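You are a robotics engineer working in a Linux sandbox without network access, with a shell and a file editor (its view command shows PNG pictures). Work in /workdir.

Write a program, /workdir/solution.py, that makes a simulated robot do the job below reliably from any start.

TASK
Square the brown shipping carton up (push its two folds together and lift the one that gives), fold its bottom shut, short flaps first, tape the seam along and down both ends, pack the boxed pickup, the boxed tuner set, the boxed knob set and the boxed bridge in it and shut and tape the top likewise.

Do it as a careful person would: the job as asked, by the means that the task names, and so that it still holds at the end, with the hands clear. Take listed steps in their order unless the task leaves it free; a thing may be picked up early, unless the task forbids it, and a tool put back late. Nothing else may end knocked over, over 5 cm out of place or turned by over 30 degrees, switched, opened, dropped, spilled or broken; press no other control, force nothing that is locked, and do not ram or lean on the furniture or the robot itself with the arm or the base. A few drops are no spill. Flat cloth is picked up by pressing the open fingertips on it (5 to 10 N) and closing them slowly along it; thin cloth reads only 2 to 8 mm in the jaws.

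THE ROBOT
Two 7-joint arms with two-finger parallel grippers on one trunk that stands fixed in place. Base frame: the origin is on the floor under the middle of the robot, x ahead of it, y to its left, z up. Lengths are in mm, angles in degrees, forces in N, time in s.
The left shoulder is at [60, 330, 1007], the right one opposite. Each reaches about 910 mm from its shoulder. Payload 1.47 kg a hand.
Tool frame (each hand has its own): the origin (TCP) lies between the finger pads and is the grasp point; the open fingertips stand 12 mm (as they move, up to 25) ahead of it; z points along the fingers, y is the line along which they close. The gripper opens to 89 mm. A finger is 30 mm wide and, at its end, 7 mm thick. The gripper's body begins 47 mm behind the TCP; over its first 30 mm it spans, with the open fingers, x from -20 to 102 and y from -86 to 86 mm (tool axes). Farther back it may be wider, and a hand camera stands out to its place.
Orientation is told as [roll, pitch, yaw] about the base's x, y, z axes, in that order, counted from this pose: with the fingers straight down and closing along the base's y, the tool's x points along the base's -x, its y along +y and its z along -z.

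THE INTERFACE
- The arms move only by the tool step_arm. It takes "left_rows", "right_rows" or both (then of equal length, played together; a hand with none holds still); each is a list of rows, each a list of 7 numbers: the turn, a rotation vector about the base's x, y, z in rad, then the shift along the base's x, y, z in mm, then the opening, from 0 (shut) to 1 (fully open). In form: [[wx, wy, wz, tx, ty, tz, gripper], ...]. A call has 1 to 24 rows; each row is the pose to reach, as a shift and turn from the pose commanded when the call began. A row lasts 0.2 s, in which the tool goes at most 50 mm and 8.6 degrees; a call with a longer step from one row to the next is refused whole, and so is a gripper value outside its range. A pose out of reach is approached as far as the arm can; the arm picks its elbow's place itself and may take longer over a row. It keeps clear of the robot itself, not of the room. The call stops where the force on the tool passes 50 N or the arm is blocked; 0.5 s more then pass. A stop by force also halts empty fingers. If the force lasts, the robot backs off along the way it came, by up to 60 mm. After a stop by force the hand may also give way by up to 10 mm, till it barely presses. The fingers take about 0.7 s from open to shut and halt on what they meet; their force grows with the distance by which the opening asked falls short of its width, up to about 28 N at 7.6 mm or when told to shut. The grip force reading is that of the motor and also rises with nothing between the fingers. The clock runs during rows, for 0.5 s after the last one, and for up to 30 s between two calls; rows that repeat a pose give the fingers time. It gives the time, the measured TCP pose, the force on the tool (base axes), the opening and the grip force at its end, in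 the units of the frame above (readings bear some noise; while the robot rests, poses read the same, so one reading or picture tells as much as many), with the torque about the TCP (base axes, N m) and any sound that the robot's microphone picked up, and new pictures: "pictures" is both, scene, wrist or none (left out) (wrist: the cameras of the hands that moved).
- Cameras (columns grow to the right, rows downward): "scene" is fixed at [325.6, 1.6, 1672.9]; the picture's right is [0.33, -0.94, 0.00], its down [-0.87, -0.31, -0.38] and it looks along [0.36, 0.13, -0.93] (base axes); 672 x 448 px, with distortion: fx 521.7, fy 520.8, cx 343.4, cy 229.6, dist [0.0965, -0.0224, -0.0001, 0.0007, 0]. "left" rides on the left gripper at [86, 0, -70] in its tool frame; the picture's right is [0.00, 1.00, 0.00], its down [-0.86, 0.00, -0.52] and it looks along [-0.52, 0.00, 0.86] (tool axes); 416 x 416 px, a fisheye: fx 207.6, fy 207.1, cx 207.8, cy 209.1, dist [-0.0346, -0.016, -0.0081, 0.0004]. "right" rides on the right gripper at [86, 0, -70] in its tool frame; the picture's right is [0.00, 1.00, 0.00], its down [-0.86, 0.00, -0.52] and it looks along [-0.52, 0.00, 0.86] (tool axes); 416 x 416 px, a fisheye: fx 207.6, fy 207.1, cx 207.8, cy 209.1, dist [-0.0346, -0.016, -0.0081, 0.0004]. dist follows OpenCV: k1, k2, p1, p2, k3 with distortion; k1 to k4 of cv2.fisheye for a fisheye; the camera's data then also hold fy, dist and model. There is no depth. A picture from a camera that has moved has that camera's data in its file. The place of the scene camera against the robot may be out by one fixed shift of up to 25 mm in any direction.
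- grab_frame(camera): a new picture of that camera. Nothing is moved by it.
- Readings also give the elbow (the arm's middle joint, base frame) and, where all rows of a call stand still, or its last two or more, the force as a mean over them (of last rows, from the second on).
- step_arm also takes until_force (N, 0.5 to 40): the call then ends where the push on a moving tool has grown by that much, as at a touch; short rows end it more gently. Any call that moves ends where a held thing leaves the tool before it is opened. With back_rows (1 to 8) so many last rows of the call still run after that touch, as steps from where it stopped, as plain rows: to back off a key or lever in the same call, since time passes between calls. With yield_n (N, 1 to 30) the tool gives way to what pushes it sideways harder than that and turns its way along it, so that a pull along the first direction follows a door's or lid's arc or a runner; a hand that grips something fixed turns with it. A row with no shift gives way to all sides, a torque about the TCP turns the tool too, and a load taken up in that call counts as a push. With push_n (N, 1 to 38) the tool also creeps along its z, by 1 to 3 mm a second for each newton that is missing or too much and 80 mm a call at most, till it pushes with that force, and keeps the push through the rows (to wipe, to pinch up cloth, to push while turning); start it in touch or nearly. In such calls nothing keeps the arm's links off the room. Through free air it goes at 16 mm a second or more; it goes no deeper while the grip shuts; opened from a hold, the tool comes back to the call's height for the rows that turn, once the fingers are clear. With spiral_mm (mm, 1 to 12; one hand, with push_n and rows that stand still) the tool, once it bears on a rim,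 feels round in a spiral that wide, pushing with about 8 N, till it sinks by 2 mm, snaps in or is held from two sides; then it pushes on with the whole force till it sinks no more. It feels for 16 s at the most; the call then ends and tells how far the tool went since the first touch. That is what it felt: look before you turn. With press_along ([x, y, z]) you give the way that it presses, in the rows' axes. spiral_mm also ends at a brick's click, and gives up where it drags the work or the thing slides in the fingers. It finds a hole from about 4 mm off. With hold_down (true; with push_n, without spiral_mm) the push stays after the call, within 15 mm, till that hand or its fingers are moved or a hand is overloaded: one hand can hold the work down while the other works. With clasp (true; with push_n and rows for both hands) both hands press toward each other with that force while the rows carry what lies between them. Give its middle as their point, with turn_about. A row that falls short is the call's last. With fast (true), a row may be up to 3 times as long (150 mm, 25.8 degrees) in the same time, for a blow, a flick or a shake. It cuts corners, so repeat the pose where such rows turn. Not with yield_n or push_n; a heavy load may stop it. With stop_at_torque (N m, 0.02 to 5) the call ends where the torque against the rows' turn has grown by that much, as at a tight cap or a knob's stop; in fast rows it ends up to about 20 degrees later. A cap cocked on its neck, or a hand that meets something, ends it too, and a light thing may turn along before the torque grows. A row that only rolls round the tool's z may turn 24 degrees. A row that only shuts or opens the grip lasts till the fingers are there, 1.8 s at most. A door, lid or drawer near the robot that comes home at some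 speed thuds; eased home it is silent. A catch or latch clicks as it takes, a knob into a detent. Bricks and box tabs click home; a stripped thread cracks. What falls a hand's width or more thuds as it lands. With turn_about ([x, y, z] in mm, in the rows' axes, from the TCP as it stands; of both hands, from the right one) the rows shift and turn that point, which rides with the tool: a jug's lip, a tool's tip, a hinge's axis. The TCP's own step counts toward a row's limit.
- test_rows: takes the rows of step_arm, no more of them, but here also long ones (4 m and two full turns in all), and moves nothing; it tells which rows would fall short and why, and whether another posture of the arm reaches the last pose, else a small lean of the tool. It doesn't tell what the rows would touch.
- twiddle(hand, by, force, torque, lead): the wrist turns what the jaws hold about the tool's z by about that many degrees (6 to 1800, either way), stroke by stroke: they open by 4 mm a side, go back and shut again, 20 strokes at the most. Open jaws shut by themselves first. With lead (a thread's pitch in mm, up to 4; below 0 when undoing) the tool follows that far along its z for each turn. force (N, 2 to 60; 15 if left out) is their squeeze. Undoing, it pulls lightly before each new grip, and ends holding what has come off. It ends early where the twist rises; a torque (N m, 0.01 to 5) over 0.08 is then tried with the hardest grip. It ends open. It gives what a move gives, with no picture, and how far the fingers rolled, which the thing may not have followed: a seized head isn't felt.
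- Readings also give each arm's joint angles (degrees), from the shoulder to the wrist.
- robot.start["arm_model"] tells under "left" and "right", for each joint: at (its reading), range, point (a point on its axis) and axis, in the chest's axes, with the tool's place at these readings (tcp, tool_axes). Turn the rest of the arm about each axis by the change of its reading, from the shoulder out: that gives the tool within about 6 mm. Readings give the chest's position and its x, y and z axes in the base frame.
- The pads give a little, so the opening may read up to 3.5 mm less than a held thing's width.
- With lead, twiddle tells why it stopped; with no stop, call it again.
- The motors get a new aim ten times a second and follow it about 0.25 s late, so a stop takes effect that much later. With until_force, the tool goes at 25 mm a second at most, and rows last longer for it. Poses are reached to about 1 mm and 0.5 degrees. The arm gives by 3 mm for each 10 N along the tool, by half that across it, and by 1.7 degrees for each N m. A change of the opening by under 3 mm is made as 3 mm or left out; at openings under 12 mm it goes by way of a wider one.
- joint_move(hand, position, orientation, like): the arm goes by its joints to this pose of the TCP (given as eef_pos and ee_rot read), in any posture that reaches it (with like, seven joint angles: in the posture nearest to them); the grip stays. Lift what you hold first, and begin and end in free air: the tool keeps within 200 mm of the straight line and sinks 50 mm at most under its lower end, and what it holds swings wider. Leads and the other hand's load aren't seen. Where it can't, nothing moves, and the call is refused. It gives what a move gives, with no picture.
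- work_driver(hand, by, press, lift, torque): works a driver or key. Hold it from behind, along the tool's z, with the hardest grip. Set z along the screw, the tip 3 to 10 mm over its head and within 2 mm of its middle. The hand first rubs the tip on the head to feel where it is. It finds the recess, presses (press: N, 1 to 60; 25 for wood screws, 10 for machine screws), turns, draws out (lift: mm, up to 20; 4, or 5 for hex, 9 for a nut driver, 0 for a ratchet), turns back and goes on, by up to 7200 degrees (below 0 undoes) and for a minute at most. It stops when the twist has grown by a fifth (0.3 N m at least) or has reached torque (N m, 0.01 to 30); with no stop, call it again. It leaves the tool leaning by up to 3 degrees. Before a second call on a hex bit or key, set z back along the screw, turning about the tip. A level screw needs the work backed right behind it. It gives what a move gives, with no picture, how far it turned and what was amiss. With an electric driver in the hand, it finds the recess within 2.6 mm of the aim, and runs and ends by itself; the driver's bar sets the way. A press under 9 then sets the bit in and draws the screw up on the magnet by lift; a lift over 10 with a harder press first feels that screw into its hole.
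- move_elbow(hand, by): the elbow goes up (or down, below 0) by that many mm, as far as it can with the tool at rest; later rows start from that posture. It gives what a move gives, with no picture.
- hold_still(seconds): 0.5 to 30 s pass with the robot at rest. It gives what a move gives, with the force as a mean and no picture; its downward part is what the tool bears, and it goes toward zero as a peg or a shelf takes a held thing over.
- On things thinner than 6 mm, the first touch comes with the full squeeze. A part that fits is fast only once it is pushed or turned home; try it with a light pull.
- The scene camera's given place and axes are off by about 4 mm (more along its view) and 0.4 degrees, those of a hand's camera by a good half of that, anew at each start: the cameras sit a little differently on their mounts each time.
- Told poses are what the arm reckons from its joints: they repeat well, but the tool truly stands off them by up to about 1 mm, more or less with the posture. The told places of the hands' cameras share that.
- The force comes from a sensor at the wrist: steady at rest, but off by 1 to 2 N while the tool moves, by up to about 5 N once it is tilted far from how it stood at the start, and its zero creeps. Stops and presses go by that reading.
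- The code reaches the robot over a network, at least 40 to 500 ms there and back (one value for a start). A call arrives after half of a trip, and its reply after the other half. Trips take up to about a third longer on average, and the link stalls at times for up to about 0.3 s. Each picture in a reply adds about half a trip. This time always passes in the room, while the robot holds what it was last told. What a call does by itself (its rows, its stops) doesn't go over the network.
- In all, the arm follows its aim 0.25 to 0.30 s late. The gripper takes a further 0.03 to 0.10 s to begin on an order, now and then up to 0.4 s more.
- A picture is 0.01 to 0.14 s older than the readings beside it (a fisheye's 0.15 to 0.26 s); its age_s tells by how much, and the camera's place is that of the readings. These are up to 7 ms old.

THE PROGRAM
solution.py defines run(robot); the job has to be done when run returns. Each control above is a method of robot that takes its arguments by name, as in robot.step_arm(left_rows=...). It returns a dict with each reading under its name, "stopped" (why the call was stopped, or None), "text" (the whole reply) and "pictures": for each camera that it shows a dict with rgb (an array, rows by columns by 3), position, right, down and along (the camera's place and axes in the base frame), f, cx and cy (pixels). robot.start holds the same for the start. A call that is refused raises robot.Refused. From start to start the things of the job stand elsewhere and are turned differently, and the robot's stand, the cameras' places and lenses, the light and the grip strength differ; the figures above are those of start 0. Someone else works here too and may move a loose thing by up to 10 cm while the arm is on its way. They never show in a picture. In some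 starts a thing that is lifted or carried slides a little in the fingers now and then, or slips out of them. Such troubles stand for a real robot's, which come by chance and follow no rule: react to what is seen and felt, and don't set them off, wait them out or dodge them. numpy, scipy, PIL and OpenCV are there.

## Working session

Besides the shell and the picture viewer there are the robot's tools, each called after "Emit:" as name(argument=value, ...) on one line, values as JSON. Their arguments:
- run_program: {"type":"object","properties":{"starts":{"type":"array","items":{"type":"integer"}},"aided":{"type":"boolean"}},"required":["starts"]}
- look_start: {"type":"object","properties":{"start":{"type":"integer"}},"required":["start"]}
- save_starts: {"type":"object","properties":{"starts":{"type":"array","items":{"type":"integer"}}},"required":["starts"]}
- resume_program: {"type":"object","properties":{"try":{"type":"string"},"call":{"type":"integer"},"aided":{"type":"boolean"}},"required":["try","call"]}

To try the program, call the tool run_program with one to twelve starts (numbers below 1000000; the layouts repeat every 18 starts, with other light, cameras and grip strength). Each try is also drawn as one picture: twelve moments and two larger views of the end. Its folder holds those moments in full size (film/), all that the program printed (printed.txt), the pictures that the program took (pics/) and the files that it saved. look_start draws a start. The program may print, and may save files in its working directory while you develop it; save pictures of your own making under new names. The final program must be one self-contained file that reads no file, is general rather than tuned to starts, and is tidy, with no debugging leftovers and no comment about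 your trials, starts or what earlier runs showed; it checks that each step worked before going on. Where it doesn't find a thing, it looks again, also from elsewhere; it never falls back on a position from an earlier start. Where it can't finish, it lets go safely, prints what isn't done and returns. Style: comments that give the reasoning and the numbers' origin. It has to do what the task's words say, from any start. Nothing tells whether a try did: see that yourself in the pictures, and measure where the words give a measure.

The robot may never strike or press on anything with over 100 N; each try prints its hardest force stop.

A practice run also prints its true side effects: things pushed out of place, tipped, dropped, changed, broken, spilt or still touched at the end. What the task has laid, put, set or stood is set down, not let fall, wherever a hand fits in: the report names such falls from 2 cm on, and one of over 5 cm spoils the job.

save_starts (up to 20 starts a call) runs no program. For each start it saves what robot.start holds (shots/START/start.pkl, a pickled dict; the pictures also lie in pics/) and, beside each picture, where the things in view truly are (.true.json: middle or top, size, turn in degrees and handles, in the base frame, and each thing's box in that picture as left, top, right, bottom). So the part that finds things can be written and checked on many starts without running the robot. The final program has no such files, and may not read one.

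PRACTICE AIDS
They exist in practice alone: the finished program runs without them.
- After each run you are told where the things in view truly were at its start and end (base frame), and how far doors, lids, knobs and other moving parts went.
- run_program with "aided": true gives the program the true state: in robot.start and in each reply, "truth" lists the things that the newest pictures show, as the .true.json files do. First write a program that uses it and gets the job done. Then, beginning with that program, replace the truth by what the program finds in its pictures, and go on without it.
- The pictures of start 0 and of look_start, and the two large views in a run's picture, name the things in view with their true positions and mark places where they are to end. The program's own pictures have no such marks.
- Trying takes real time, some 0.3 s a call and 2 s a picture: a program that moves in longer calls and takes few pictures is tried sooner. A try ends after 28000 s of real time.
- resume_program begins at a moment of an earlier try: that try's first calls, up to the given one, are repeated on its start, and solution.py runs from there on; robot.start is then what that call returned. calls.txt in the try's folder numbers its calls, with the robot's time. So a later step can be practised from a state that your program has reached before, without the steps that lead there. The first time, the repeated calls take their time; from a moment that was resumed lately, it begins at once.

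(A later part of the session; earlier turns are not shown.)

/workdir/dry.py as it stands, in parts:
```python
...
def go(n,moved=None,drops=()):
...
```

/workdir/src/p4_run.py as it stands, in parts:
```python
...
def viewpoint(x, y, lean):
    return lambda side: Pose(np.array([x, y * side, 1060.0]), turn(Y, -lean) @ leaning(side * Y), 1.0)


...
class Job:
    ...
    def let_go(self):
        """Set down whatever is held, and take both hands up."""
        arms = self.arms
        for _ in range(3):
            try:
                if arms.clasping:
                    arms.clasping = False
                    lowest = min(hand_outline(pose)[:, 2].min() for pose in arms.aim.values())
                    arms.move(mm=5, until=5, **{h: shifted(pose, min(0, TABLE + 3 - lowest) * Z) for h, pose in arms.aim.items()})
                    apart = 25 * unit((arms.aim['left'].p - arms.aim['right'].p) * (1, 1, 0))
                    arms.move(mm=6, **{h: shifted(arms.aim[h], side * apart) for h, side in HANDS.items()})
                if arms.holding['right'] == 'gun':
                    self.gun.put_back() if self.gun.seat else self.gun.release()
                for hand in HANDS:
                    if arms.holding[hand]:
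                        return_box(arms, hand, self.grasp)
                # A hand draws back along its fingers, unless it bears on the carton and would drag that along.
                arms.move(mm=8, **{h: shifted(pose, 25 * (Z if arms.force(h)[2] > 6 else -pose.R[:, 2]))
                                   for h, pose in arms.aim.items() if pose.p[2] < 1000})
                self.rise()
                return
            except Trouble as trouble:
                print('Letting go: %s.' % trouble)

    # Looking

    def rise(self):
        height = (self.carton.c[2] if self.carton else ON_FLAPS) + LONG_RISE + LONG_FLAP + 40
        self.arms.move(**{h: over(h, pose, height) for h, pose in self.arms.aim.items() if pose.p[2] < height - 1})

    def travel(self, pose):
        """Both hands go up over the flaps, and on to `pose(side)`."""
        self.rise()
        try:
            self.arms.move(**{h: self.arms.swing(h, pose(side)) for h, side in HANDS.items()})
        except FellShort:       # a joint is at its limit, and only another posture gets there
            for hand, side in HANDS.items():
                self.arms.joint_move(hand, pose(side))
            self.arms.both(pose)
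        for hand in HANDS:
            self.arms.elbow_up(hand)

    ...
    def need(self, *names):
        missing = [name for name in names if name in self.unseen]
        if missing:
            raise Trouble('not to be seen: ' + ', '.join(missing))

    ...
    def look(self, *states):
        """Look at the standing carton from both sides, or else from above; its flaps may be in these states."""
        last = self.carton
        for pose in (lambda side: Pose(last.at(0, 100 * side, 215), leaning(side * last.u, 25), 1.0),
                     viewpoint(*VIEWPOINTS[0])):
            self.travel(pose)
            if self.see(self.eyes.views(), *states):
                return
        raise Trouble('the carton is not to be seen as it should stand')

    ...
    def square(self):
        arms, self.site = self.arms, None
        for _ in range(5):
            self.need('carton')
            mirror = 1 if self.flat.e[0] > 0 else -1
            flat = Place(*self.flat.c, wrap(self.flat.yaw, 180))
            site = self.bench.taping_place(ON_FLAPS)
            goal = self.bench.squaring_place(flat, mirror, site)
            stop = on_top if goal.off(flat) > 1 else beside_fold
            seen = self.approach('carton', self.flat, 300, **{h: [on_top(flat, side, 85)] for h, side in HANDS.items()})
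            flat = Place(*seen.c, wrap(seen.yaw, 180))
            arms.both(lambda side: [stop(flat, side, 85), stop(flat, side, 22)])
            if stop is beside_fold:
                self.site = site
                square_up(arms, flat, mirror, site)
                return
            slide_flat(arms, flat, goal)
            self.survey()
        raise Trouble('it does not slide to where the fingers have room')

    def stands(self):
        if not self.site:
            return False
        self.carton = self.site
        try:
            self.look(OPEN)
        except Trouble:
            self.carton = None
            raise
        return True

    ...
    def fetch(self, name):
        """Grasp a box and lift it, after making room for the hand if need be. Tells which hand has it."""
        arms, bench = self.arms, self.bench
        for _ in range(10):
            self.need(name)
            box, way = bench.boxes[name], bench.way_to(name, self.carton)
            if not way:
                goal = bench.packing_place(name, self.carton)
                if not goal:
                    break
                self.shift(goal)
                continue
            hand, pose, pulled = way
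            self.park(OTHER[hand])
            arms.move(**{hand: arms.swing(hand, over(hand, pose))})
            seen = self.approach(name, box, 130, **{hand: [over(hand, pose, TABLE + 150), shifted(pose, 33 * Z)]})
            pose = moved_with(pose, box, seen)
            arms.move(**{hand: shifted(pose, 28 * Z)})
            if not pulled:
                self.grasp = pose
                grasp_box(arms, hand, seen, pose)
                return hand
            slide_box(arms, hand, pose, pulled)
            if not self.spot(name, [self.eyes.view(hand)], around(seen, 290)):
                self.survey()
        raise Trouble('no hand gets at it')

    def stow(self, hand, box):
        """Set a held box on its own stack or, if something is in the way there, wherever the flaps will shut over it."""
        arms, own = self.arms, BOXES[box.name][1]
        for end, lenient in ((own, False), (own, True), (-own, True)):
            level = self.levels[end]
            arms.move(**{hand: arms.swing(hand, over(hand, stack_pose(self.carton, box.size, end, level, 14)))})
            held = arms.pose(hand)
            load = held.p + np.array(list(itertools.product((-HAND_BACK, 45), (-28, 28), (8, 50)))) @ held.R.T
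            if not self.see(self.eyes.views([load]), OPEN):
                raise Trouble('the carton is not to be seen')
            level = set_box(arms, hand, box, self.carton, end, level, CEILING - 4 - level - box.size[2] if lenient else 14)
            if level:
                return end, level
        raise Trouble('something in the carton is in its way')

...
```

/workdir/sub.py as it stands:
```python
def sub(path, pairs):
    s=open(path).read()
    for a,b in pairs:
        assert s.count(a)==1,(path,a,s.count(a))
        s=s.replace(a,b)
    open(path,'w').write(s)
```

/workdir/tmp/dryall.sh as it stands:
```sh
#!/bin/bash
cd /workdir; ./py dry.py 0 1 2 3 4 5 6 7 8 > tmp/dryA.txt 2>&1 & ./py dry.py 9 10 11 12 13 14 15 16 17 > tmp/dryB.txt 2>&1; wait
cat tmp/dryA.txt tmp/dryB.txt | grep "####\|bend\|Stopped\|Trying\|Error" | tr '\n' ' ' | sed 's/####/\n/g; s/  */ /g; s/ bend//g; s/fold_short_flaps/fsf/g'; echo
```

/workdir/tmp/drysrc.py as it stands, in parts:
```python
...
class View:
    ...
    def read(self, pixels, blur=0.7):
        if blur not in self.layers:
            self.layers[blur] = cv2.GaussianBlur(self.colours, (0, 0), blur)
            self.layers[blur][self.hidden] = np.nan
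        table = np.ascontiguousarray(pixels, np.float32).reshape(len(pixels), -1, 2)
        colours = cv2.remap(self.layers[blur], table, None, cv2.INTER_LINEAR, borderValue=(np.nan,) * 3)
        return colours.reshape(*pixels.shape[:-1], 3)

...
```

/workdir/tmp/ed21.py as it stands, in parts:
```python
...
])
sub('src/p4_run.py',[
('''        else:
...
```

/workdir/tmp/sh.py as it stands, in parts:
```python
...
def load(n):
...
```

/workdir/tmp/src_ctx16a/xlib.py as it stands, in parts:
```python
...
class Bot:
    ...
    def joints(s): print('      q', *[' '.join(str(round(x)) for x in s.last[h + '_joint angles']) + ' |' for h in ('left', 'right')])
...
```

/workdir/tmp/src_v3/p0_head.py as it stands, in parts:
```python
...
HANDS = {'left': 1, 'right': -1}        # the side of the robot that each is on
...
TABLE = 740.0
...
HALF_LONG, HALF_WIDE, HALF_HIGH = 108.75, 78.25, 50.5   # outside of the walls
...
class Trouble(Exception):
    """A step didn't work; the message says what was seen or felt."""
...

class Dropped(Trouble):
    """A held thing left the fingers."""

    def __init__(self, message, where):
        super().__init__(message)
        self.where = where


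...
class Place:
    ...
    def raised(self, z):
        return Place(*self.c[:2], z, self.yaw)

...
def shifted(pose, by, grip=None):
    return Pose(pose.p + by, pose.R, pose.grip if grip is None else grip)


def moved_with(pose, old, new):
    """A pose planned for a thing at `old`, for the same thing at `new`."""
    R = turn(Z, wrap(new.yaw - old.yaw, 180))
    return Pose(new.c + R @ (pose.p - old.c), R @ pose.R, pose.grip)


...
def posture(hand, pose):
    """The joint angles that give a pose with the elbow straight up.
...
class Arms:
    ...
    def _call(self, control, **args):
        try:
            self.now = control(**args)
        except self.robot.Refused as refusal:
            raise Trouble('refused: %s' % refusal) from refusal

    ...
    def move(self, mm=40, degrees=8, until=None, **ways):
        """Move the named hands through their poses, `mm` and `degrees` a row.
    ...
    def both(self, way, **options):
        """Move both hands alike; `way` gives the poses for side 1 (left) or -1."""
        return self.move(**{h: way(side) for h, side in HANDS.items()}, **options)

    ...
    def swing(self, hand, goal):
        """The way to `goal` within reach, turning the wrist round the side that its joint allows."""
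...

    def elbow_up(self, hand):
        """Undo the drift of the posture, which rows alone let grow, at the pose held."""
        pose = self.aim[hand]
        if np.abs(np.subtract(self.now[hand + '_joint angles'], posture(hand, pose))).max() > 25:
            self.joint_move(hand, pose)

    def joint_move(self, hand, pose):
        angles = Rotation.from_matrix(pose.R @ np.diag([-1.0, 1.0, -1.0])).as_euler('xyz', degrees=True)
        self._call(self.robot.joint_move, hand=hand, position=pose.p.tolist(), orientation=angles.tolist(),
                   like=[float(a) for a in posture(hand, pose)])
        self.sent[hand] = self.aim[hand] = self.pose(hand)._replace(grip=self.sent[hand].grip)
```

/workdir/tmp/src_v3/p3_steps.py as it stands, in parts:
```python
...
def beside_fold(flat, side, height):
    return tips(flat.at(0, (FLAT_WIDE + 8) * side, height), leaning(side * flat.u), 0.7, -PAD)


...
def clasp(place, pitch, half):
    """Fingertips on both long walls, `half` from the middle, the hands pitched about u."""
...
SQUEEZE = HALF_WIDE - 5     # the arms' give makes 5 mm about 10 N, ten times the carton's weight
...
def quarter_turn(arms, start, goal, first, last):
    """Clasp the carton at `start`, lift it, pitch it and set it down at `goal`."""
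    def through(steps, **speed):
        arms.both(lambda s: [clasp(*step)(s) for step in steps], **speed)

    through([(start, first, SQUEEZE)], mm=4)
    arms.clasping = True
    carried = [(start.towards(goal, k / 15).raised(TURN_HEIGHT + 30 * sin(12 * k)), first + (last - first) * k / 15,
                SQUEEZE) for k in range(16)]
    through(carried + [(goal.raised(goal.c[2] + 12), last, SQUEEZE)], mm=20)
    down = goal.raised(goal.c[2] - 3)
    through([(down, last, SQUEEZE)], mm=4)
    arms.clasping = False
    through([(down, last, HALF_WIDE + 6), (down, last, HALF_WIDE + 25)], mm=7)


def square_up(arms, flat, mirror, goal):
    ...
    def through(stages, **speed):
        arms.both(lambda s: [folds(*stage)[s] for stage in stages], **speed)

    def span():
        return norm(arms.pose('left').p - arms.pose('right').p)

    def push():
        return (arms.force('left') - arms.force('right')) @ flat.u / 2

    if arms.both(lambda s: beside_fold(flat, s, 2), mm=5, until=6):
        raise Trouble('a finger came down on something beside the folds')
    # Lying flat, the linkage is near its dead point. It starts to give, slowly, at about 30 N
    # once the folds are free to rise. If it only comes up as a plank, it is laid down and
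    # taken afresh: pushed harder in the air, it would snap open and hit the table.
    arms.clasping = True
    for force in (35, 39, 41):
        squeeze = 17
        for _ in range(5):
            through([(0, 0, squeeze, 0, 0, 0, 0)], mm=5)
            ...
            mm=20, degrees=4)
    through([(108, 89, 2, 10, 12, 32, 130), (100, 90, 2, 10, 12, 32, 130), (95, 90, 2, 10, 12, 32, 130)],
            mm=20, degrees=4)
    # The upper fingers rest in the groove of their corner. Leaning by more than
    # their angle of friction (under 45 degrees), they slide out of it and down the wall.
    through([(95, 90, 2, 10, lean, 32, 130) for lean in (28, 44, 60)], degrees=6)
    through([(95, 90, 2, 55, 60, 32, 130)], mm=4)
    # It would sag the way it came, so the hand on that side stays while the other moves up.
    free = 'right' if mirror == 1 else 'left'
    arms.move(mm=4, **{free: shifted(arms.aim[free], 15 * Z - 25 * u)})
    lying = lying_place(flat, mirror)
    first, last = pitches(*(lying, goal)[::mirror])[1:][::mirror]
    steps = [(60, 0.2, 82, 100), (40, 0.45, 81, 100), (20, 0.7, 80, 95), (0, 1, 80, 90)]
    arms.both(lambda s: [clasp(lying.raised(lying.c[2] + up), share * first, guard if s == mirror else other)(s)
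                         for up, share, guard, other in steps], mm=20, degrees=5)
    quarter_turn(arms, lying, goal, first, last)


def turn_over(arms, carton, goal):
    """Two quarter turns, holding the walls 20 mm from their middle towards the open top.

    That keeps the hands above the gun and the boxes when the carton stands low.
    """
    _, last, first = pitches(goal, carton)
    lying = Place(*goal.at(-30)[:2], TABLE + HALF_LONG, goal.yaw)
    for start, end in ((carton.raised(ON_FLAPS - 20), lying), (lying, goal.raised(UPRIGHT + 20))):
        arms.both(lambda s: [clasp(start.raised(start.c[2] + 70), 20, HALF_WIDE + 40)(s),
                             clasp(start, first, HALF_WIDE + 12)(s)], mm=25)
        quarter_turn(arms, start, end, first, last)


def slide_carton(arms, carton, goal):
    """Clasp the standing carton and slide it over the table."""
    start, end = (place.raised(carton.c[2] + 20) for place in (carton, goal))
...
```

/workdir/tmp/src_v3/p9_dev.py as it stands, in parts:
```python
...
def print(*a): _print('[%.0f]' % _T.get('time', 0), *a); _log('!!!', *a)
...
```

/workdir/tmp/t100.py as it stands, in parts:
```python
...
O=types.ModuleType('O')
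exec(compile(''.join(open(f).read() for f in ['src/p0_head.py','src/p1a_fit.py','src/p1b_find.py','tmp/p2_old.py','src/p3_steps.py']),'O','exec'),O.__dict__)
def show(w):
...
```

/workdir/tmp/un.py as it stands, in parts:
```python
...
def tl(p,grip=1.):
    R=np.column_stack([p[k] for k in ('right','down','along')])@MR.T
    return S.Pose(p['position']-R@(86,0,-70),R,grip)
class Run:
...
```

```bash
cd /workdir && cat > tmp/ed24.py <<'E'
from sub import sub
sub('src/p0_head.py',[
('''    def elbow_up(self, hand):
        """Undo the drift of the posture, which rows alone let grow, at the pose held."""
        pose = self.aim[hand]
''','''    def lift_elbows(self, *hands):
        """Rows let an elbow drift outwards, which brings a leaning hand in line with its forearm. The tool stays at rest."""
        for hand in hands:
            if abs(self.now[hand + '_joint angles'][2]) > 12:
                self._call(self.robot.move_elbow, hand=hand, by=200)

    def folded_over(self, hand):
        """Whether the wrist has passed through its straight posture and bends the wrong way."""
        return self.now[hand + '_joint angles'][5] < 0

    def reset_posture(self, hand):
        """Undo the drift of all joints. The tool strays meanwhile, so it has to be in free air."""
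        pose = self.aim[hand]
'''),
])
s=open('src/p4_run.py').read().replace('elbow_up(','reset_posture('); open('src/p4_run.py','w').write(s)
sub('src/p3_steps.py',[
('''    if arms.both(lambda s: beside_fold(flat, s, 2), mm=5, until=6):
''','''    free = 'right' if mirror == 1 else 'left'       # the hand at the short panel's fold
    arms.lift_elbows(free)
    if arms.both(lambda s: beside_fold(flat, s, 2), mm=5, until=6):
'''),
('''    free = 'right' if mirror == 1 else 'left'
    arms.move(mm=4, **{free: shifted(arms.aim[free], 15 * Z - 25 * u)})
''','''    arms.move(mm=4, **{free: shifted(arms.aim[free], 15 * Z - 25 * u)})
    arms.lift_elbows(free)
'''),
('''        quarter_turn(arms, start, end, first, last)

''','''        quarter_turn(arms, start, end, first, last)
    # Rising while still pitched back, a hand would come in line with its forearm.
    arms.both(clasp(end.raised(end.c[2] + 70), 10, HALF_WIDE + 40), mm=25)

'''),
])
E
./py tmp/ed24.py; E=1 tmp/dryall.sh;  cat tmp/dryA.txt tmp/dryB.txt | grep "####\|elbow\|square_up\|quarter_turn\|turn_over" | cut -c1-150
```

```text
 start 0 
 start 1 
 start 2 ! hold_shut l -5 27 72 ! tape l -2 21 61 
 start 3 ! square_up r 6 35 94 
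 start 4 
 start 5 ! fold l 5 92 -45 ! hold_shut l 7 19 79 ! tape l 9 17 72 ! fsf l 7 27 -52 ! travel l 9 22 -46 
 start 6 ! fsf l -9 93 -8 ! fold l -16 92 -10 
 start 7 
 start 8 
 start 9 
 start 10 
 start 11 ! fsf l -11 90 -31 ! fold l -19 91 -31 ! travel l 8 8 -33 
 start 12 ! fsf l -10 95 -3 ! fold l -17 95 -6 ! travel l 8 22 -1 
 start 13 
 start 14 
 start 16 ! square_up l 7 44 97 ! quarter_turn l 8 44 103 ! fold l -8 103 -41 ! hold_shut l 7 10 88 ! tape l 8 9 104 ! fsf l 0 82 -40 ! travel l 7 27 -38 
 start 17 
#### start 0
    elbow right [  0.  29.  22. 118.  41.  30.  74.] [ 16.  28.   6. 117.  52.  35.  67.]
#### start 1
#### start 2
    elbow right [ 10.  12. -13. 139.  51.  46.  42.] [  6.  12.  -9. 139.  51.  46.  42.]
#### start 3
    elbow right [ 12.  13.  35. 142.  90.  10.  58.] [ 31.  11.  15. 142.  92.  14.  58.]
    ! square_up r bend 6 35 94
#### start 4
#### start 5
#### start 6
#### start 7
#### start 8
    elbow right [  2.  24.  21. 126.  54.  24.  71.] [ 14.  23.   7. 126.  61.  28.  67.]
    ! square_up:1292 r gun 6
#### start 9
#### start 10
#### start 11
#### start 12
#### start 13
    elbow right [  6.  17.  21. 135.  62.  25.  63.] [ 15.  17.  10. 134.  65.  27.  61.]
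#### start 14
    elbow right [ -5.  31.  40. 126.  34.  14.  90.] [ 28.  25.   6. 122.  62.  26.  71.]
#### start 16
    ! square_up l bend 7 44 97
    ! quarter_turn l bend 8 44 103
#### start 17
    elbow right [ -5.  28.  22. 119.  40.  34.  69.] [ 10.  27.   6. 118.  50.  39.  63.]
    ! square_up:1292 r gun 6
```

```bash
cd /workdir && V=square_up ./py dry.py 16 | grep "^square_up" | grep " l \[" | tail -22 | awk 'NR%2==0' | cut -c1-120; V=quarter_turn ./py dry.py 16 | grep "^quarter" | grep " l \[" | head -12 | cut -c1-120; grep -A3 "#### start 16" tmp/dryB.txt | cut -c1-150
```

```text
square_up:1326 l [577. -40. 947.] [ -4.  26.  30. 106.  66.  46.  65.] 466 0
square_up:1327 l [577. -40. 940.] [ -4.  27.  31. 106.  67.  45.  64.] 466 0
square_up:1327 l [577. -40. 932.] [ -4.  28.  31. 106.  67.  45.  63.] 465 0
square_up:1334 l [577. -39. 928.] [ -1.  26.  29. 107.  62.  40.  66.] 463 0
square_up:1334 l [576. -37. 923.] [  3.  24.  27. 108.  57.  35.  70.] 461 0
square_up:1334 l [576. -36. 918.] [  7.  22.  25. 110.  50.  31.  76.] 459 0
square_up:1334 l [575. -35. 908.] [  7.  22.  27. 113.  53.  24.  70.] 445 0
square_up:1334 l [575. -35. 893.] [ -0.  25.  36. 115.  72.  15.  44.] 422 0
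square_up:1334 l [575. -36. 879.] [ -4.  29.  44. 113.  97.   7.  11.] 407 0
square_up:1334 l [574. -36. 865.] [  3.  28.  33. 112. 128.  13. -24.] 396 0
square_up:1334 l [574. -36. 852.] [ 10.  28.  23. 116. 146.  24. -47.] 392 0
quarter_turn:1250 l [574. -38. 852.] [ 10.  28.  23. 115. 147.  24. -47.] 393 0
quarter_turn:1250 l [574. -39. 852.] [ 11.  28.  23. 115. 147.  24. -47.] 393 0
quarter_turn:1250 l [574. -40. 852.] [ 11.  28.  23. 115. 147.  24. -47.] 394 0
quarter_turn:1250 l [574. -42. 852.] [ 11.  28.  23. 115. 147.  23. -48.] 395 0
quarter_turn:1250 l [574. -43. 852.] [ 11.  28.  23. 115. 147.  23. -48.] 396 0
quarter_turn:1254 l [574. -43. 868.] [ 10.  26.  24. 115. 146.  22. -46.] 392 0
quarter_turn:1254 l [574. -43. 885.] [ 10.  24.  26. 115. 144.  20. -43.] 390 0
quarter_turn:1254 l [574. -43. 901.] [  9.  22.  27. 115. 142.  18. -40.] 387 0
quarter_turn:1254 l [574. -43. 918.] [  8.  21.  29. 114. 140.  16. -37.] 386 0
quarter_turn:1254 l [573. -37. 925.] [  2.  21.  36. 114. 125.  11. -20.] 387 0
quarter_turn:1254 l [572. -31. 931.] [ -5.  21.  44. 115. 103.   8.   5.] 392 0
quarter_turn:1254 l [571. -25. 937.] [ -5.  18.  43. 118.  81.  11.  31.] 400 0
#### start 16
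    flat (629, -177) turned -4 -> (579, -167) turned 1
    pull tuner set left [-45.  78.   0.]
    pull tuner set left [-45.  78.   0.]
```

```bash
cd /workdir && cat > tmp/ed25.py <<'E'
from sub import sub
sub('src/p0_head.py',[
('''    def lift_elbows(self, *hands):''','''    def lift_elbows(self):'''),
('''        for hand in hands:
            if abs(self.now[hand + '_joint angles'][2]) > 12:''','''        for hand in HANDS:
            if abs(self.now[hand + '_joint angles'][2]) > 15:'''),
])
sub('src/p3_steps.py',[
('''    free = 'right' if mirror == 1 else 'left'       # the hand at the short panel's fold
    arms.lift_elbows(free)
''','''    arms.lift_elbows()
'''),
('''    arms.move(mm=4, **{free: shifted(arms.aim[free], 15 * Z - 25 * u)})
    arms.lift_elbows(free)
''','''    free = 'right' if mirror == 1 else 'left'
    arms.move(mm=4, **{free: shifted(arms.aim[free], 15 * Z - 25 * u)})
    arms.lift_elbows()
'''),
('''    through([(start, first, SQUEEZE)], mm=4)
''','''    arms.lift_elbows()
    through([(start, first, SQUEEZE)], mm=4)
'''),
])
sub('src/p4_run.py',[
('''        self.rise()
        try:
            self.arms.move(**{h: self.arms.swing(h, pose(side)) for h, side in HANDS.items()})
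        except FellShort:       # a joint is at its limit, and only another posture gets there
            for hand, side in HANDS.items():
                self.arms.joint_move(hand, pose(side))
            self.arms.both(pose)
        for hand in HANDS:
            self.arms.reset_posture(hand)
''','''        def go():
            self.rise()
            arms.move(**{h: arms.swing(h, pose(side)) for h, side in HANDS.items()})

        arms = self.arms
        try:
            go()
            wound = [hand for hand in HANDS if arms.folded_over(hand)]
        except FellShort:       # a joint is at its limit
            wound = HANDS
        if wound:
            self.unwind(wound)
            go()
        for hand in HANDS:
            arms.reset_posture(hand)

    def unwind(self, hands):
        """Only a move by joints gets to a quite different posture. It swings wide, so it is made out at the side."""
        for hand in hands:
            pose, aside = self.arms.aim[hand], shifted(viewpoint(400, 450, 0)(HANDS[hand]), 90 * Z)
            with contextlib.suppress(FellShort):
                self.arms.move(**{hand: [pose._replace(p=np.array([*aside.p[:2], z])) for z in (max(pose.p[2], TABLE + 130), aside.p[2])]})
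            self.arms.joint_move(hand, aside)
'''),
('''        arms, self.site = self.arms, None
        for _ in range(5):
            self.need('carton')
''','''        arms = self.arms
        for _ in range(5):
            self.need('carton')     # if it doesn't lie flat, it may stand already
            self.site = None
'''),
('''            pose = moved_with(pose, box, seen)
''','''            if seen.size[1] != box.size[1]:     # from afar it seemed to lie on another face
                self.rise()
                continue
            pose = moved_with(pose, box, seen)
'''),
])
E
./py tmp/ed25.py; E=1 tmp/dryall.sh;  cat tmp/dryA.txt tmp/dryB.txt | grep "####\|square_up\|quarter_turn\|turn_over\|rise\|travel" | cut -c1-150;  cat tmp/dryA.txt tmp/dryB.txt | grep -c elbow
```

```text
 start 0 
 start 1 
 start 2 ! hold_shut l -5 27 72 ! tape l -2 21 61 
 start 3 ! square_up r 6 35 94 
 start 4 
 start 5 ! hold_shut l 5 19 110 ! tape l 6 20 104 
 start 6 ! fsf l -9 91 -16 ! fold l -17 91 -18 
 start 7 
 start 8 
 start 9 
 start 10 
 start 11 ! fsf l -11 95 -9 ! fold l -18 96 -11 ! go l 6 19 -8 
 start 12 ! fsf l -10 89 -30 ! fold l -18 90 -31 ! go l 10 8 -31 
 start 13 
 start 14 
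 start 16 ! hold_shut l 8 6 80 ! fsf l 1 82 -48 ! fold l -8 103 -48 ! go l 8 25 -41 ! tape l 9 7 96 
 start 17 
#### start 0
#### start 1
#### start 2
#### start 3
    ! square_up r bend 6 35 94
#### start 4
#### start 5
#### start 6
#### start 7
#### start 8
    ! square_up:1292 r gun 6
#### start 9
#### start 10
#### start 11
#### start 12
#### start 13
#### start 14
#### start 16
#### start 17
    ! square_up:1292 r gun 6
24
```

```bash
cd /workdir && cat > tmp/ed26.py <<'E'
from sub import sub
sub('src/p0_head.py',[
('''class Dropped(Trouble):''','''class Unseen(Trouble):
    """The pictures don't show a thing."""


class Dropped(Trouble):'''),
])
sub('src/p4_run.py',[
("raise Trouble('not to be seen: '","raise Unseen('not to be seen: '"),
("raise Trouble('the carton is not to be seen as it should stand')","raise Unseen('the carton is not to be seen as it should stand')"),
("raise Trouble('the carton is not to be seen')","raise Unseen('the carton is not to be seen')"),
('''        arms = self.arms
        for _ in range(5):
            self.need('carton')     # if it doesn't lie flat, it may stand already
''','''        arms = self.arms
        if self.carton:     # only the check was cut short
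            return
        for _ in range(5):
            self.need('carton')
'''),
('''            self.look(OPEN)
        except Trouble:
''','''            self.look(OPEN)
        except Unseen:
'''),
])
E
./py tmp/ed26.py; cat > tmp/t122.py <<'E'
import sys; sys.path.insert(0,'/workdir/tmp')
from un import *
r=Run(sys.argv[1]); C=[l.split() for l in open(r.d+'/calls.txt')]
G=[i for i,c in enumerate(C) if c[-1]=='grab_frame']; F=[n for n in r.F if n>0]
print(len(G),len(F))
for i,n in zip(G,F):
    if float(sys.argv[2])<float(C[i][1])<float(sys.argv[3]):
        P=tl(cam.load(r.F[n])); print(C[i][0],C[i][1],n,os.path.basename(r.F[n])[4],P.p.round(),P.R[:,2].round(1),'then',[round(float(C[k+1][1])-float(C[k][1]),1) for k in range(i,min(i+12,len(C)-1)) if all(C[j][-1]!='grab_frame' for j in range(i+1,k+2))])
E
tail -1 runs/073_start513/calls.txt; ./py tmp/t122.py 073_start513 560 720
```

```text
400 717.5 s step_arm
101 101
309 563.7 354 r [ 491. -364.  919.] [-0. -0. -1.] then [1.7]
311 565.5 356 r [ 461. -364.  836.] [-0. -0. -1.] then [1.4, 2.6, 1.3, 5.4, 1.1]
317 577.5 362 r [ 447. -374.  943.] [-0.  1. -0.] then [4.0]
319 581.6 364 r [680.  -6. 981.] [0.1 1.  0. ] then [1.7, 2.2, 3.8]
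323 589.4 369 r [ 421. -373.  969.] [ 0.1  1.  -0.1] then [5.8, 1.0, 2.3, 0.9, 1.4, 1.0, 1.5, 1.5, 4.2, 1.4]
334 610.5 380 l [ 520.  199. 1061.] [-0.  0. -1.] then []
335 610.7 381 r [ 520. -200. 1059.] [ 0.  0. -1.] then [2.5]
337 613.3 383 l [ 509.  139. 1008.] [-0.1 -0.4 -0.9] then []
338 613.7 384 r [ 482.  -59. 1007.] [ 0.1  0.4 -0.9] then [2.0]
340 615.8 386 l [ 504.  138. 1008.] [-0.1 -0.4 -0.9] then []
341 616.0 387 r [ 476.  -59. 1007.] [ 0.1  0.4 -0.9] then [3.5, 2.2, 0.9]
345 622.7 392 l [436.  44. 863.] [ 0.4 -0.6 -0.7] then []
346 622.9 393 r [ 476.  -59. 1007.] [ 0.1  0.4 -0.9] then [3.9, 0.9]
349 627.8 396 r [ 508. -364.  918.] [ 0. -0. -1.] then [1.7]
351 629.6 398 r [ 478. -365.  835.] [-0. -0. -1.] then [1.4, 2.6, 1.3, 5.4, 1.5]
357 641.9 404 r [ 465. -376.  943.] [-0.  1.  0.] then [4.1]
359 646.1 406 r [679.  -5. 979.] [0.1 1.  0. ] then [1.3]
361 647.5 408 r [697.  13. 967.] [0.1 1.  0. ] then [2.2, 1.9, 5.4, 2.1]
366 659.2 414 r [ 477.   42. 1035.] [0.1 1.  0. ] then [1.2, 2.8, 4.7, 1.8, 2.0, 0.9, 3.6, 1.3, 0.9, 1.4, 0.9, 1.4]
386 694.0 435 r [ 449. -377.  943.] [ 0.  1. -0.] then [5.7, 1.5, 1.3, 2.0]
391 704.6 440 r [ 462. -364.  889.] [-0.  0. -1.] then [1.4, 4.0]
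394 710.2 443 l [ 507.  139. 1008.] [-0.1 -0.4 -0.9] then []
395 710.4 444 r [ 481.  -56. 1007.] [ 0.1  0.4 -0.9] then [4.3]
397 714.8 446 r [609. -42. 905.] [ 0. -0. -1.] then []
398 715.0 447 l [301.  68. 910.] [ 0.4 -0.1 -0.9] then [1.5, 1.0]
```

```bash
cd /workdir && ls && cat mka.sh && cat tmp/dryall.sh && wc -l src/*.py
```

```text
__pycache__
arms_gap.py
cam.py
dry.py
dry2.sh
ev.py
ik.py
kin.py
last.sh
lay.py
mk.sh
mka.sh
montage.py
mv.sh
pics
plan.py
py
reach.py
runs
shots
solution.py
src
src_old
start0
sub.py
tab.py
tmp
views.py
#!/bin/bash
cd /workdir; ./mk.sh src/p0_head.py src/p1a_fit.py src/p1b_find.py src/p2_plan.py src/p3_steps.py src/p4_run.py "$@"
#!/bin/bash
cd /workdir; ./py dry.py 0 1 2 3 4 5 6 7 8 > tmp/dryA.txt 2>&1 & ./py dry.py 9 10 11 12 13 14 15 16 17 > tmp/dryB.txt 2>&1; wait
cat tmp/dryA.txt tmp/dryB.txt | grep "####\|bend\|Stopped\|Trying\|Error" | tr '\n' ' ' | sed 's/####/\n/g; s/  */ /g; s/ bend//g; s/fold_short_flaps/fsf/g'; echo
    17 src/e1.py
    18 src/e2.py
    15 src/e3.py
    20 src/e4.py
    24 src/e5.py
    15 src/e6.py
    10 src/e7.py
    19 src/e8.py
    29 src/f1.py
    26 src/f2.py
    21 src/f3.py
    39 src/f4.py
    39 src/f5.py
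    20 src/f6.py
    14 src/f7.py
    16 src/g1.py
    21 src/g2.py
    21 src/g3.py
    10 src/g4.py
    22 src/g5.py
    17 src/g6.py
    15 src/g7.py
    34 src/g8.py
    20 src/h1.py
    31 src/i1.py
    19 src/i2.py
   424 src/p0_head.py
    99 src/p1_truth.py
   194 src/p1a_fit.py
   309 src/p1b_find.py
   244 src/p2_plan.py
   582 src/p3_steps.py
   439 src/p4_run.py
    89 src/p9_dev.py
    19 src/x1.py
     6 src/x2.py
    44 src/x3.py
    13 src/x4.py
    29 src/x5.py
   136 src/xlib.py
  3179 total
```

```bash
cd /workdir && cp tmp/final_v3.py solution.py && cat src/p0_head.py
```

```text
"""Set up a shipping carton, tape its bottom, pack four boxes and tape its top.

Lengths are in mm, angles in degrees and forces in N, all in the base frame.
A carton's own axes are e (along the seam, away from the robot) and u (across
it, to the left). Sizes of the carton, the gun, the boxes and the hand were
measured on the things themselves; where they stand is always taken from
pictures.
"""
import contextlib
import itertools
import math
import re
from collections import namedtuple
from functools import partial

import cv2
import numpy as np
from scipy import ndimage
from scipy.spatial.transform import Rotation

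X, Y, Z = np.eye(3)
HANDS = {'left': 1, 'right': -1}        # the side of the robot that each is on
OTHER = {'left': 'right', 'right': 'left'}
TABLE = 740.0

# The carton. Flaps hinge on the middle of the 3.5 mm board.
BOARD = 3.5
HALF_LONG, HALF_WIDE, HALF_HIGH = 108.75, 78.25, 50.5   # outside of the walls
LONG_HINGE, LONG_RISE, LONG_FLAP = 76.5, 51.0, 75.0
SHORT_HINGE, SHORT_RISE, SHORT_FLAP = 107.0, 47.0, 77.0
LID = LONG_RISE + BOARD / 2             # middle of the walls to a shut end
ON_FLAPS = TABLE + LONG_RISE + LONG_FLAP    # height of that middle, bottom up
UPRIGHT = TABLE + LID                       # and standing on the taped bottom
FLOOR = TABLE + 7.5                         # two layers of flaps
FLAT_DEEP, FLAT_WIDE = 126.0, 180.0         # half sizes when it lies flat

# The boxes in the order of packing: size, and the end of the carton they go to.
# Two stacks of equal height (64 mm) leave the most room under the short flaps.
BOXES = {'pickup': ((90, 52, 36), -1), 'tuner set': ((100, 50, 34), 1),
         'knob set': ((75, 45, 30), 1), 'bridge': ((88, 48, 28), -1)}

# The gun, in the axes of the hand that holds it (x to its tip, y to the
# roller's side, z across it), from the grip just behind the roll.
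GUN_HALF = 29.0
ROLLER, ROLLER_RADIUS = np.array([183.5, 33.5, 0.0]), 12.0
ROLL, ROLL_RADIUS = np.array([79.5, -26.5, 0.0]), 55.0
HUB = ROLL - 25.5 * Z                   # the middle of the roll's face that the camera sees
HANDLE_END, HANDLE_HALF = -112.0, 12.0


class Trouble(Exception):
    """A step didn't work; the message says what was seen or felt."""


class FellShort(Trouble):
    """An arm didn't reach its pose, though nothing was in its way."""


class Unseen(Trouble):
    """The pictures don't show a thing."""


class Dropped(Trouble):
    """A held thing left the fingers."""

    def __init__(self, message, where):
        super().__init__(message)
        self.where = where


# ------------------------------------------------------------------ geometry

def sin(degrees):
    return math.sin(math.radians(degrees))


def cos(degrees):
    return math.cos(math.radians(degrees))


def wrap(degrees, period=360):
    return (degrees + period / 2) % period - period / 2


def bearing(v):
    return math.degrees(math.atan2(v[1], v[0]))


def norm(v):
    return float(np.linalg.norm(v))


def unit(v):
    return np.asarray(v, float) / norm(v)


def turn(axis, degrees):
    return Rotation.from_rotvec(unit(axis) * math.radians(degrees)).as_matrix()


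def rotation_vector(R):
    return Rotation.from_matrix(R).as_rotvec()


def axes(z, x):
    """The orientation with this z axis and its x as near to `x` as can be."""
    z = unit(z)
    x = unit(x - z * (x @ z))
    return np.column_stack([x, np.cross(z, x), z])


class Place:
    """Where a thing stands on the table: its middle and its turn about z."""

    def __init__(self, x, y, z, yaw):
        self.c, self.yaw = np.array([x, y, z], float), float(yaw)
        self.e = np.array([cos(yaw), sin(yaw), 0.0])
        self.u = np.cross(Z, self.e)
        self.R = np.column_stack([self.e, self.u, Z])

    def __repr__(self):
        return '(%.0f, %.0f) turned %.0f' % (*self.c[:2], self.yaw)

    def at(self, e=0.0, u=0.0, z=0.0):
        return self.c + self.R @ (e, u, z)

    def raised(self, z):
        return Place(*self.c[:2], z, self.yaw)

    def towards(self, other, share):
        return Place(*(self.c + share * (other.c - self.c)), self.yaw + share * (other.yaw - self.yaw))

    def off(self, other):
        """About how far its corners lie from those at the other place."""
        return norm((self.c - other.c)[:2]) + abs(wrap(self.yaw - other.yaw, 180))

    def corners(self, *half):
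        return self.c + np.array(list(itertools.product(*((-h, h) for h in half)))) @ self.R.T

    def gap(self, points, *half):
        """Least distance of the points from a block here (below 0: inside)."""
        over = np.abs((points - self.c) @ self.R)[:, :len(half)] - half
        outside = np.linalg.norm(np.maximum(over, 0), axis=1)
        return float((outside + np.minimum(over.max(axis=1), 0)).min())


class Box(Place):
    """One of the boxes as it rests: its size along e, u and z, and whether its printed top is up."""

    def __init__(self, name, size, printed, place):
        super().__init__(*place.c, place.yaw)
        self.name, self.size, self.printed = name, np.array(size, float), printed

    def at_place(self, place):
        return Box(self.name, self.size, self.printed, place)


# ------------------------------------------------------------------ the hand

Pose = namedtuple('Pose', 'p R grip', defaults=[None])     # grip None: as it is
JAWS = 89.0
PAD = 15.0      # half the width of a finger


def tip_length(grip):
    """The fingertips swing forward as the jaws close."""
    return float(np.interp(grip, [0, 0.35, 0.7, 1], [25, 24.5, 21.5, 12]))


def leaning(camera_side, lean=0.0, up=Z):
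    """Fingers against `up`, the wrist leaning over to the camera's side."""
    side = unit(camera_side)
    return axes(-cos(lean) * up - sin(lean) * side, side)


def tips(point, R, grip, edge=0.0):
    """The fingers' ends at `point`; `edge` picks a place across their width."""
    return Pose(point - R @ (edge, 0, tip_length(grip)), R, grip)


def touching(point, normal, R, grip):
    """The foremost edge of the fingers on the plane through `point`."""
    ahead = PAD * abs(normal @ R[:, 0]) + (JAWS / 2 * grip + 7) * abs(normal @ R[:, 1])
    return tips(point + ahead * normal, R, grip)


def shifted(pose, by, grip=None):
    return Pose(pose.p + by, pose.R, pose.grip if grip is None else grip)


def moved_with(pose, old, new):
    """A pose planned for a thing at `old`, for the same thing at `new`."""
    R = turn(Z, wrap(new.yaw - old.yaw, 180))
    return Pose(new.c + R @ (pose.p - old.c), R @ pose.R, pose.grip)


def hand_outline(pose):
    """Points on the outside of the hand and the wrist."""
    w = pose.grip * JAWS
    rings = [(15, w / 2 + 7, tip_length(pose.grip)), (15, w / 2 + 13, -15), (8, 52 + 0.42 * w, -50),
             (30, 54, -50), (34, 54, -105), (37, 54, -160), (42, 42, -205), (48, 48, -250)]
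    points = [(i * x, j * y, z) for x, y, z in rings for i in (-1, 0, 1) for j in (-1, 0, 1)]
    camera = itertools.product((75, 110), (-13, 13), (-63, -97))
    plug = itertools.product((-58,), (-15, 15), (-80, -118))
    return pose.p + np.array([*points, *camera, *plug]) @ pose.R.T


def from_shoulder(hand, point):
    return point - (60, 330 * HANDS[hand], 1007)


def stretch(hand, pose):
    """Distance from the shoulder to the wrist; the straight arm makes 649.

    The wrist lies 247 behind the TCP and 76 to the side, which the arm turns
    to the shoulder (both from the arm's model).
    """
    z = pose.R[:, 2]
    v = from_shoulder(hand, pose.p - 247 * z)
    return math.hypot(v @ z, norm(np.cross(v, z)) - 76)


def within_reach(hand, pose):
    """The pose, drawn towards the shoulder as far as the reach needs."""
    home = -unit(from_shoulder(hand, pose.p) * (1, 1, 0))
    while stretch(hand, pose) > 632:
        pose = shifted(pose, 5 * home)
    return pose


def posture(hand, pose):
    """The joint angles that give a pose with the elbow straight up.

    From the arm's model: upper arm and forearm are 297.7 and 351.2 long and
    cranked by 10.2 and 12.7 degrees. The side to which the wrist's offset points
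    depends on the forearm's direction, so a few rounds are needed.
    """
    side, x, z = HANDS[hand], pose.R[:, 0], pose.R[:, 2]
    flange = from_shoulder(hand, pose.p - 247 * z)
    forearm = unit(flange) - 0.7 * Z
    for _ in range(4):
        offset = unit(forearm - z * (forearm @ z))
        wrist = flange - 76 * offset
        reach, out = min(max(norm(wrist), 60), 648), unit(wrist * (1, 1, 0))
        at_shoulder, at_wrist = (math.degrees(math.acos((a * a + reach ** 2 - b * b) / (2 * a * reach)))
                                 for a, b in ((297.7, 351.2), (351.2, 297.7)))
        shoulder = bearing((wrist[2], wrist @ out)) - at_shoulder - 10.2
        elbow = at_shoulder + at_wrist + 22.9
        forearm = sin(shoulder + elbow) * out + cos(shoulder + elbow) * Z
    across = np.array([-out[1], out[0], 0])
    under = cos(shoulder + elbow) * out - sin(shoulder + elbow) * Z
    return [-side * bearing(out), shoulder, 0, elbow, -side * bearing((z @ under, z @ across)),
            math.degrees(math.acos(np.clip(forearm @ z, -1, 1))), side * bearing((x @ offset, pose.R[:, 1] @ offset))]


def strain(hand, pose):
    """Degrees by which a pose comes near the joints' limits or the wrist's singularity."""
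    _, shoulder, _, elbow, roll, bend, spin = posture(hand, pose)
    return sum(max(0, over) for over in (-50 - shoulder, elbow - 168, abs(roll) - 155, 16 - bend, abs(spin) - 160,
                                         (stretch(hand, pose) - 610) / 2))


def twist(hand, pose):
    """The camera's side seen from the shoulder: the last joint's angle (limit 175)."""
    return wrap(bearing(pose.R[:, 0]) - bearing(from_shoulder(hand, pose.p)))


class Arms:
    """Turns lists of poses into rows, and keeps track of what was commanded."""

    def __init__(self, robot):
        self.robot, self.now = robot, robot.start
        self.heard = ''
        self.holding = dict.fromkeys(HANDS)     # the name of what each hand holds,
        self.shut_to = dict.fromkeys(HANDS)     # and the width that it read
        self.clasping = False
        self.sent = {h: self.pose(h) for h in HANDS}
        self.aim = dict(self.sent)      # differs from `sent` only after a stop

    def pose(self, hand):
        turned = Rotation.from_euler('xyz', self.now[hand + '_ee_rot'], degrees=True).as_matrix()
        return Pose(np.array(self.now[hand + '_eef_pos'], float), turned @ np.diag([-1.0, 1.0, -1.0]),
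                    min(1.0, self.width(hand) / JAWS))

    def force(self, hand):
        return np.array(self.now[hand + '_ft_force'], float)

    def width(self, hand):
        return self.now[hand + '_grip_width']

    def _call(self, control, **args):
        try:
            self.now = control(**args)
        except self.robot.Refused as refusal:
            raise Trouble('refused: %s' % refusal) from refusal

    def _rows(self, ways, mm, degrees):
        """Even steps along the ways; both hands reach each of their poses together."""
        last = {h: self.sent[h] for h in ways}
        rows = []
        for i in range(max(map(len, ways.values()))):
            goal = {h: way[min(i, len(way) - 1)] for h, way in ways.items()}
            # No move opens a hand that holds something.
            goal = {h: Pose(g.p, g.R, last[h].grip if g.grip is None or self.holding[h] else g.grip) for h, g in goal.items()}
            spin = {h: rotation_vector(goal[h].R @ last[h].R.T) for h in ways}
            count = max(1, *(math.ceil(max(norm(goal[h].p - last[h].p) / mm,
                                           math.degrees(norm(spin[h])) / degrees)) for h in ways))
            for share in np.arange(1, count + 1) / count:
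                rows.append({h: Pose(last[h].p + share * (goal[h].p - last[h].p),
                                     Rotation.from_rotvec(share * spin[h]).as_matrix() @ last[h].R,
                                     goal[h].grip) for h in ways})
            last = goal
        return rows

    def _send(self, rows, until):
        args = {h + '_rows': [[*map(float, rotation_vector(row[h].R @ self.sent[h].R.T)),
                               *map(float, row[h].p - self.sent[h].p), float(row[h].grip)]
                              for row in rows] for h in rows[0]}
        if until:
            args['until_force'] = until
        before = {h: self.pose(h) for h in HANDS}
        self._call(self.robot.step_arm, **args)
        self.heard += ' '.join(re.findall(r'heard:.*', self.now['text']))
        stopped = self.now['stopped']
        row = re.search(r'row (\d+)', stopped or '')
        done = min(int(row.group(1)), len(rows)) if row else len(rows)
        for h, pose in rows[done - 1].items():
            self.sent[h] = self.aim[h] = pose
        if stopped:
            # A stop sets the command of both hands to where they then were.
            for h in HANDS:
                there = self.pose(h) if h in rows[0] else before[h]
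                self.sent[h] = Pose(there.p, there.R, self.sent[h].grip)
                if h in rows[0]:
                    self.aim[h] = self.sent[h]
        return stopped, done

    def move(self, mm=40, degrees=8, until=None, **ways):
        """Move the named hands through their poses, `mm` and `degrees` a row.

        With `until`, a push of that many N ends the move; tells if it did.
        """
        ways = {h: [way] if isinstance(way, Pose) else way for h, way in ways.items()}
        self.heard = ''
        rows = self._rows(ways, mm, degrees) if ways else []
        while rows:
            stopped, done = self._send(rows[:24], until)
            self._check_held(stopped or '')
            if stopped:
                self._restore([h for h in HANDS if h not in ways])
                if until and 'as was asked' in stopped:
                    return True
                if 'left the tool' not in stopped:
                    raise Trouble(stopped)
                # That stop also comes when an empty hand just ends a push.
                rows = self._rows({h: [row[h] for row in rows[done - 1:]] for h in ways}, max(mm, 10), degrees)
            else:
                self._check_reached(ways)
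                rows = rows[done:]
        return False

    def _restore(self, hands):
        """Give a hand that was bearing on something its push back after a stop."""
        for h in hands:
            if norm(self.aim[h].p - self.sent[h].p) > 1.5:
                self._send(self._rows({h: [self.aim[h]]}, 10, 4), None)

    def _check_held(self, stopped):
        for h, thing in self.holding.items():
            if thing and ('left the tool' in stopped and h + ' hand' in stopped or self.width(h) < self.shut_to[h] - 2.5):
                self.holding[h] = None
                raise Dropped('the %s left the %s hand' % (thing, h), self.pose(h).p)

    def _check_reached(self, hands):
        def short():        # an arm gives by 0.6 mm for each N at the most
            return [h for h in hands if norm(self.pose(h).p - self.sent[h].p) > 5 + 0.9 * norm(self.force(h))]

        if short():         # it may only be late
            self._send([{h: self.sent[h] for h in hands}], None)
        for h in short():
            self.sent[h] = self.aim[h] = self.pose(h)._replace(grip=self.sent[h].grip)
            raise FellShort('the %s hand fell short of its pose' % h)

    def both(self, way, **options):
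        """Move both hands alike; `way` gives the poses for side 1 (left) or -1."""
        return self.move(**{h: way(side) for h, side in HANDS.items()}, **options)

    def grip(self, hand, grip):
        self.move(**{hand: shifted(self.aim[hand], 0, grip)})
        self.shut_to[hand] = self.width(hand)

    def swing(self, hand, goal):
        """The way to `goal` within reach, turning the wrist round the side that its joint allows."""
        start, way = self.aim[hand], []
        turned = twist(hand, goal) - twist(hand, start)
        count = math.ceil(max(abs(turned) / 31, norm(goal.p - start.p) / 155))
        for share in np.arange(1, count) / max(count, 1):
            p = start.p + share * (goal.p - start.p)
            heading = twist(hand, start) + share * turned + bearing(from_shoulder(hand, p))
            z = start.R[:, 2] + share * (goal.R[:, 2] - start.R[:, 2])
            way.append(within_reach(hand, Pose(p, axes(z, turn(Z, heading) @ X), goal.grip)))
        return way + [goal]

    def lift_elbows(self):
        """Rows let an elbow drift outwards, which brings a leaning hand in line with its forearm. The tool stays at rest."""
        for hand in HANDS:
            if abs(self.now[hand + '_joint angles'][2]) > 15:
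                self._call(self.robot.move_elbow, hand=hand, by=200)

    def folded_over(self, hand):
        """Whether the wrist has passed through its straight posture and bends the wrong way."""
        return self.now[hand + '_joint angles'][5] < 0

    def reset_posture(self, hand):
        """Undo the drift of all joints. The tool strays meanwhile, so it has to be in free air."""
        pose = self.aim[hand]
        if np.abs(np.subtract(self.now[hand + '_joint angles'], posture(hand, pose))).max() > 25:
            self.joint_move(hand, pose)

    def joint_move(self, hand, pose):
        angles = Rotation.from_matrix(pose.R @ np.diag([-1.0, 1.0, -1.0])).as_euler('xyz', degrees=True)
        self._call(self.robot.joint_move, hand=hand, position=pose.p.tolist(), orientation=angles.tolist(),
                   like=[float(a) for a in posture(hand, pose)])
        self.sent[hand] = self.aim[hand] = self.pose(hand)._replace(grip=self.sent[hand].grip)
```

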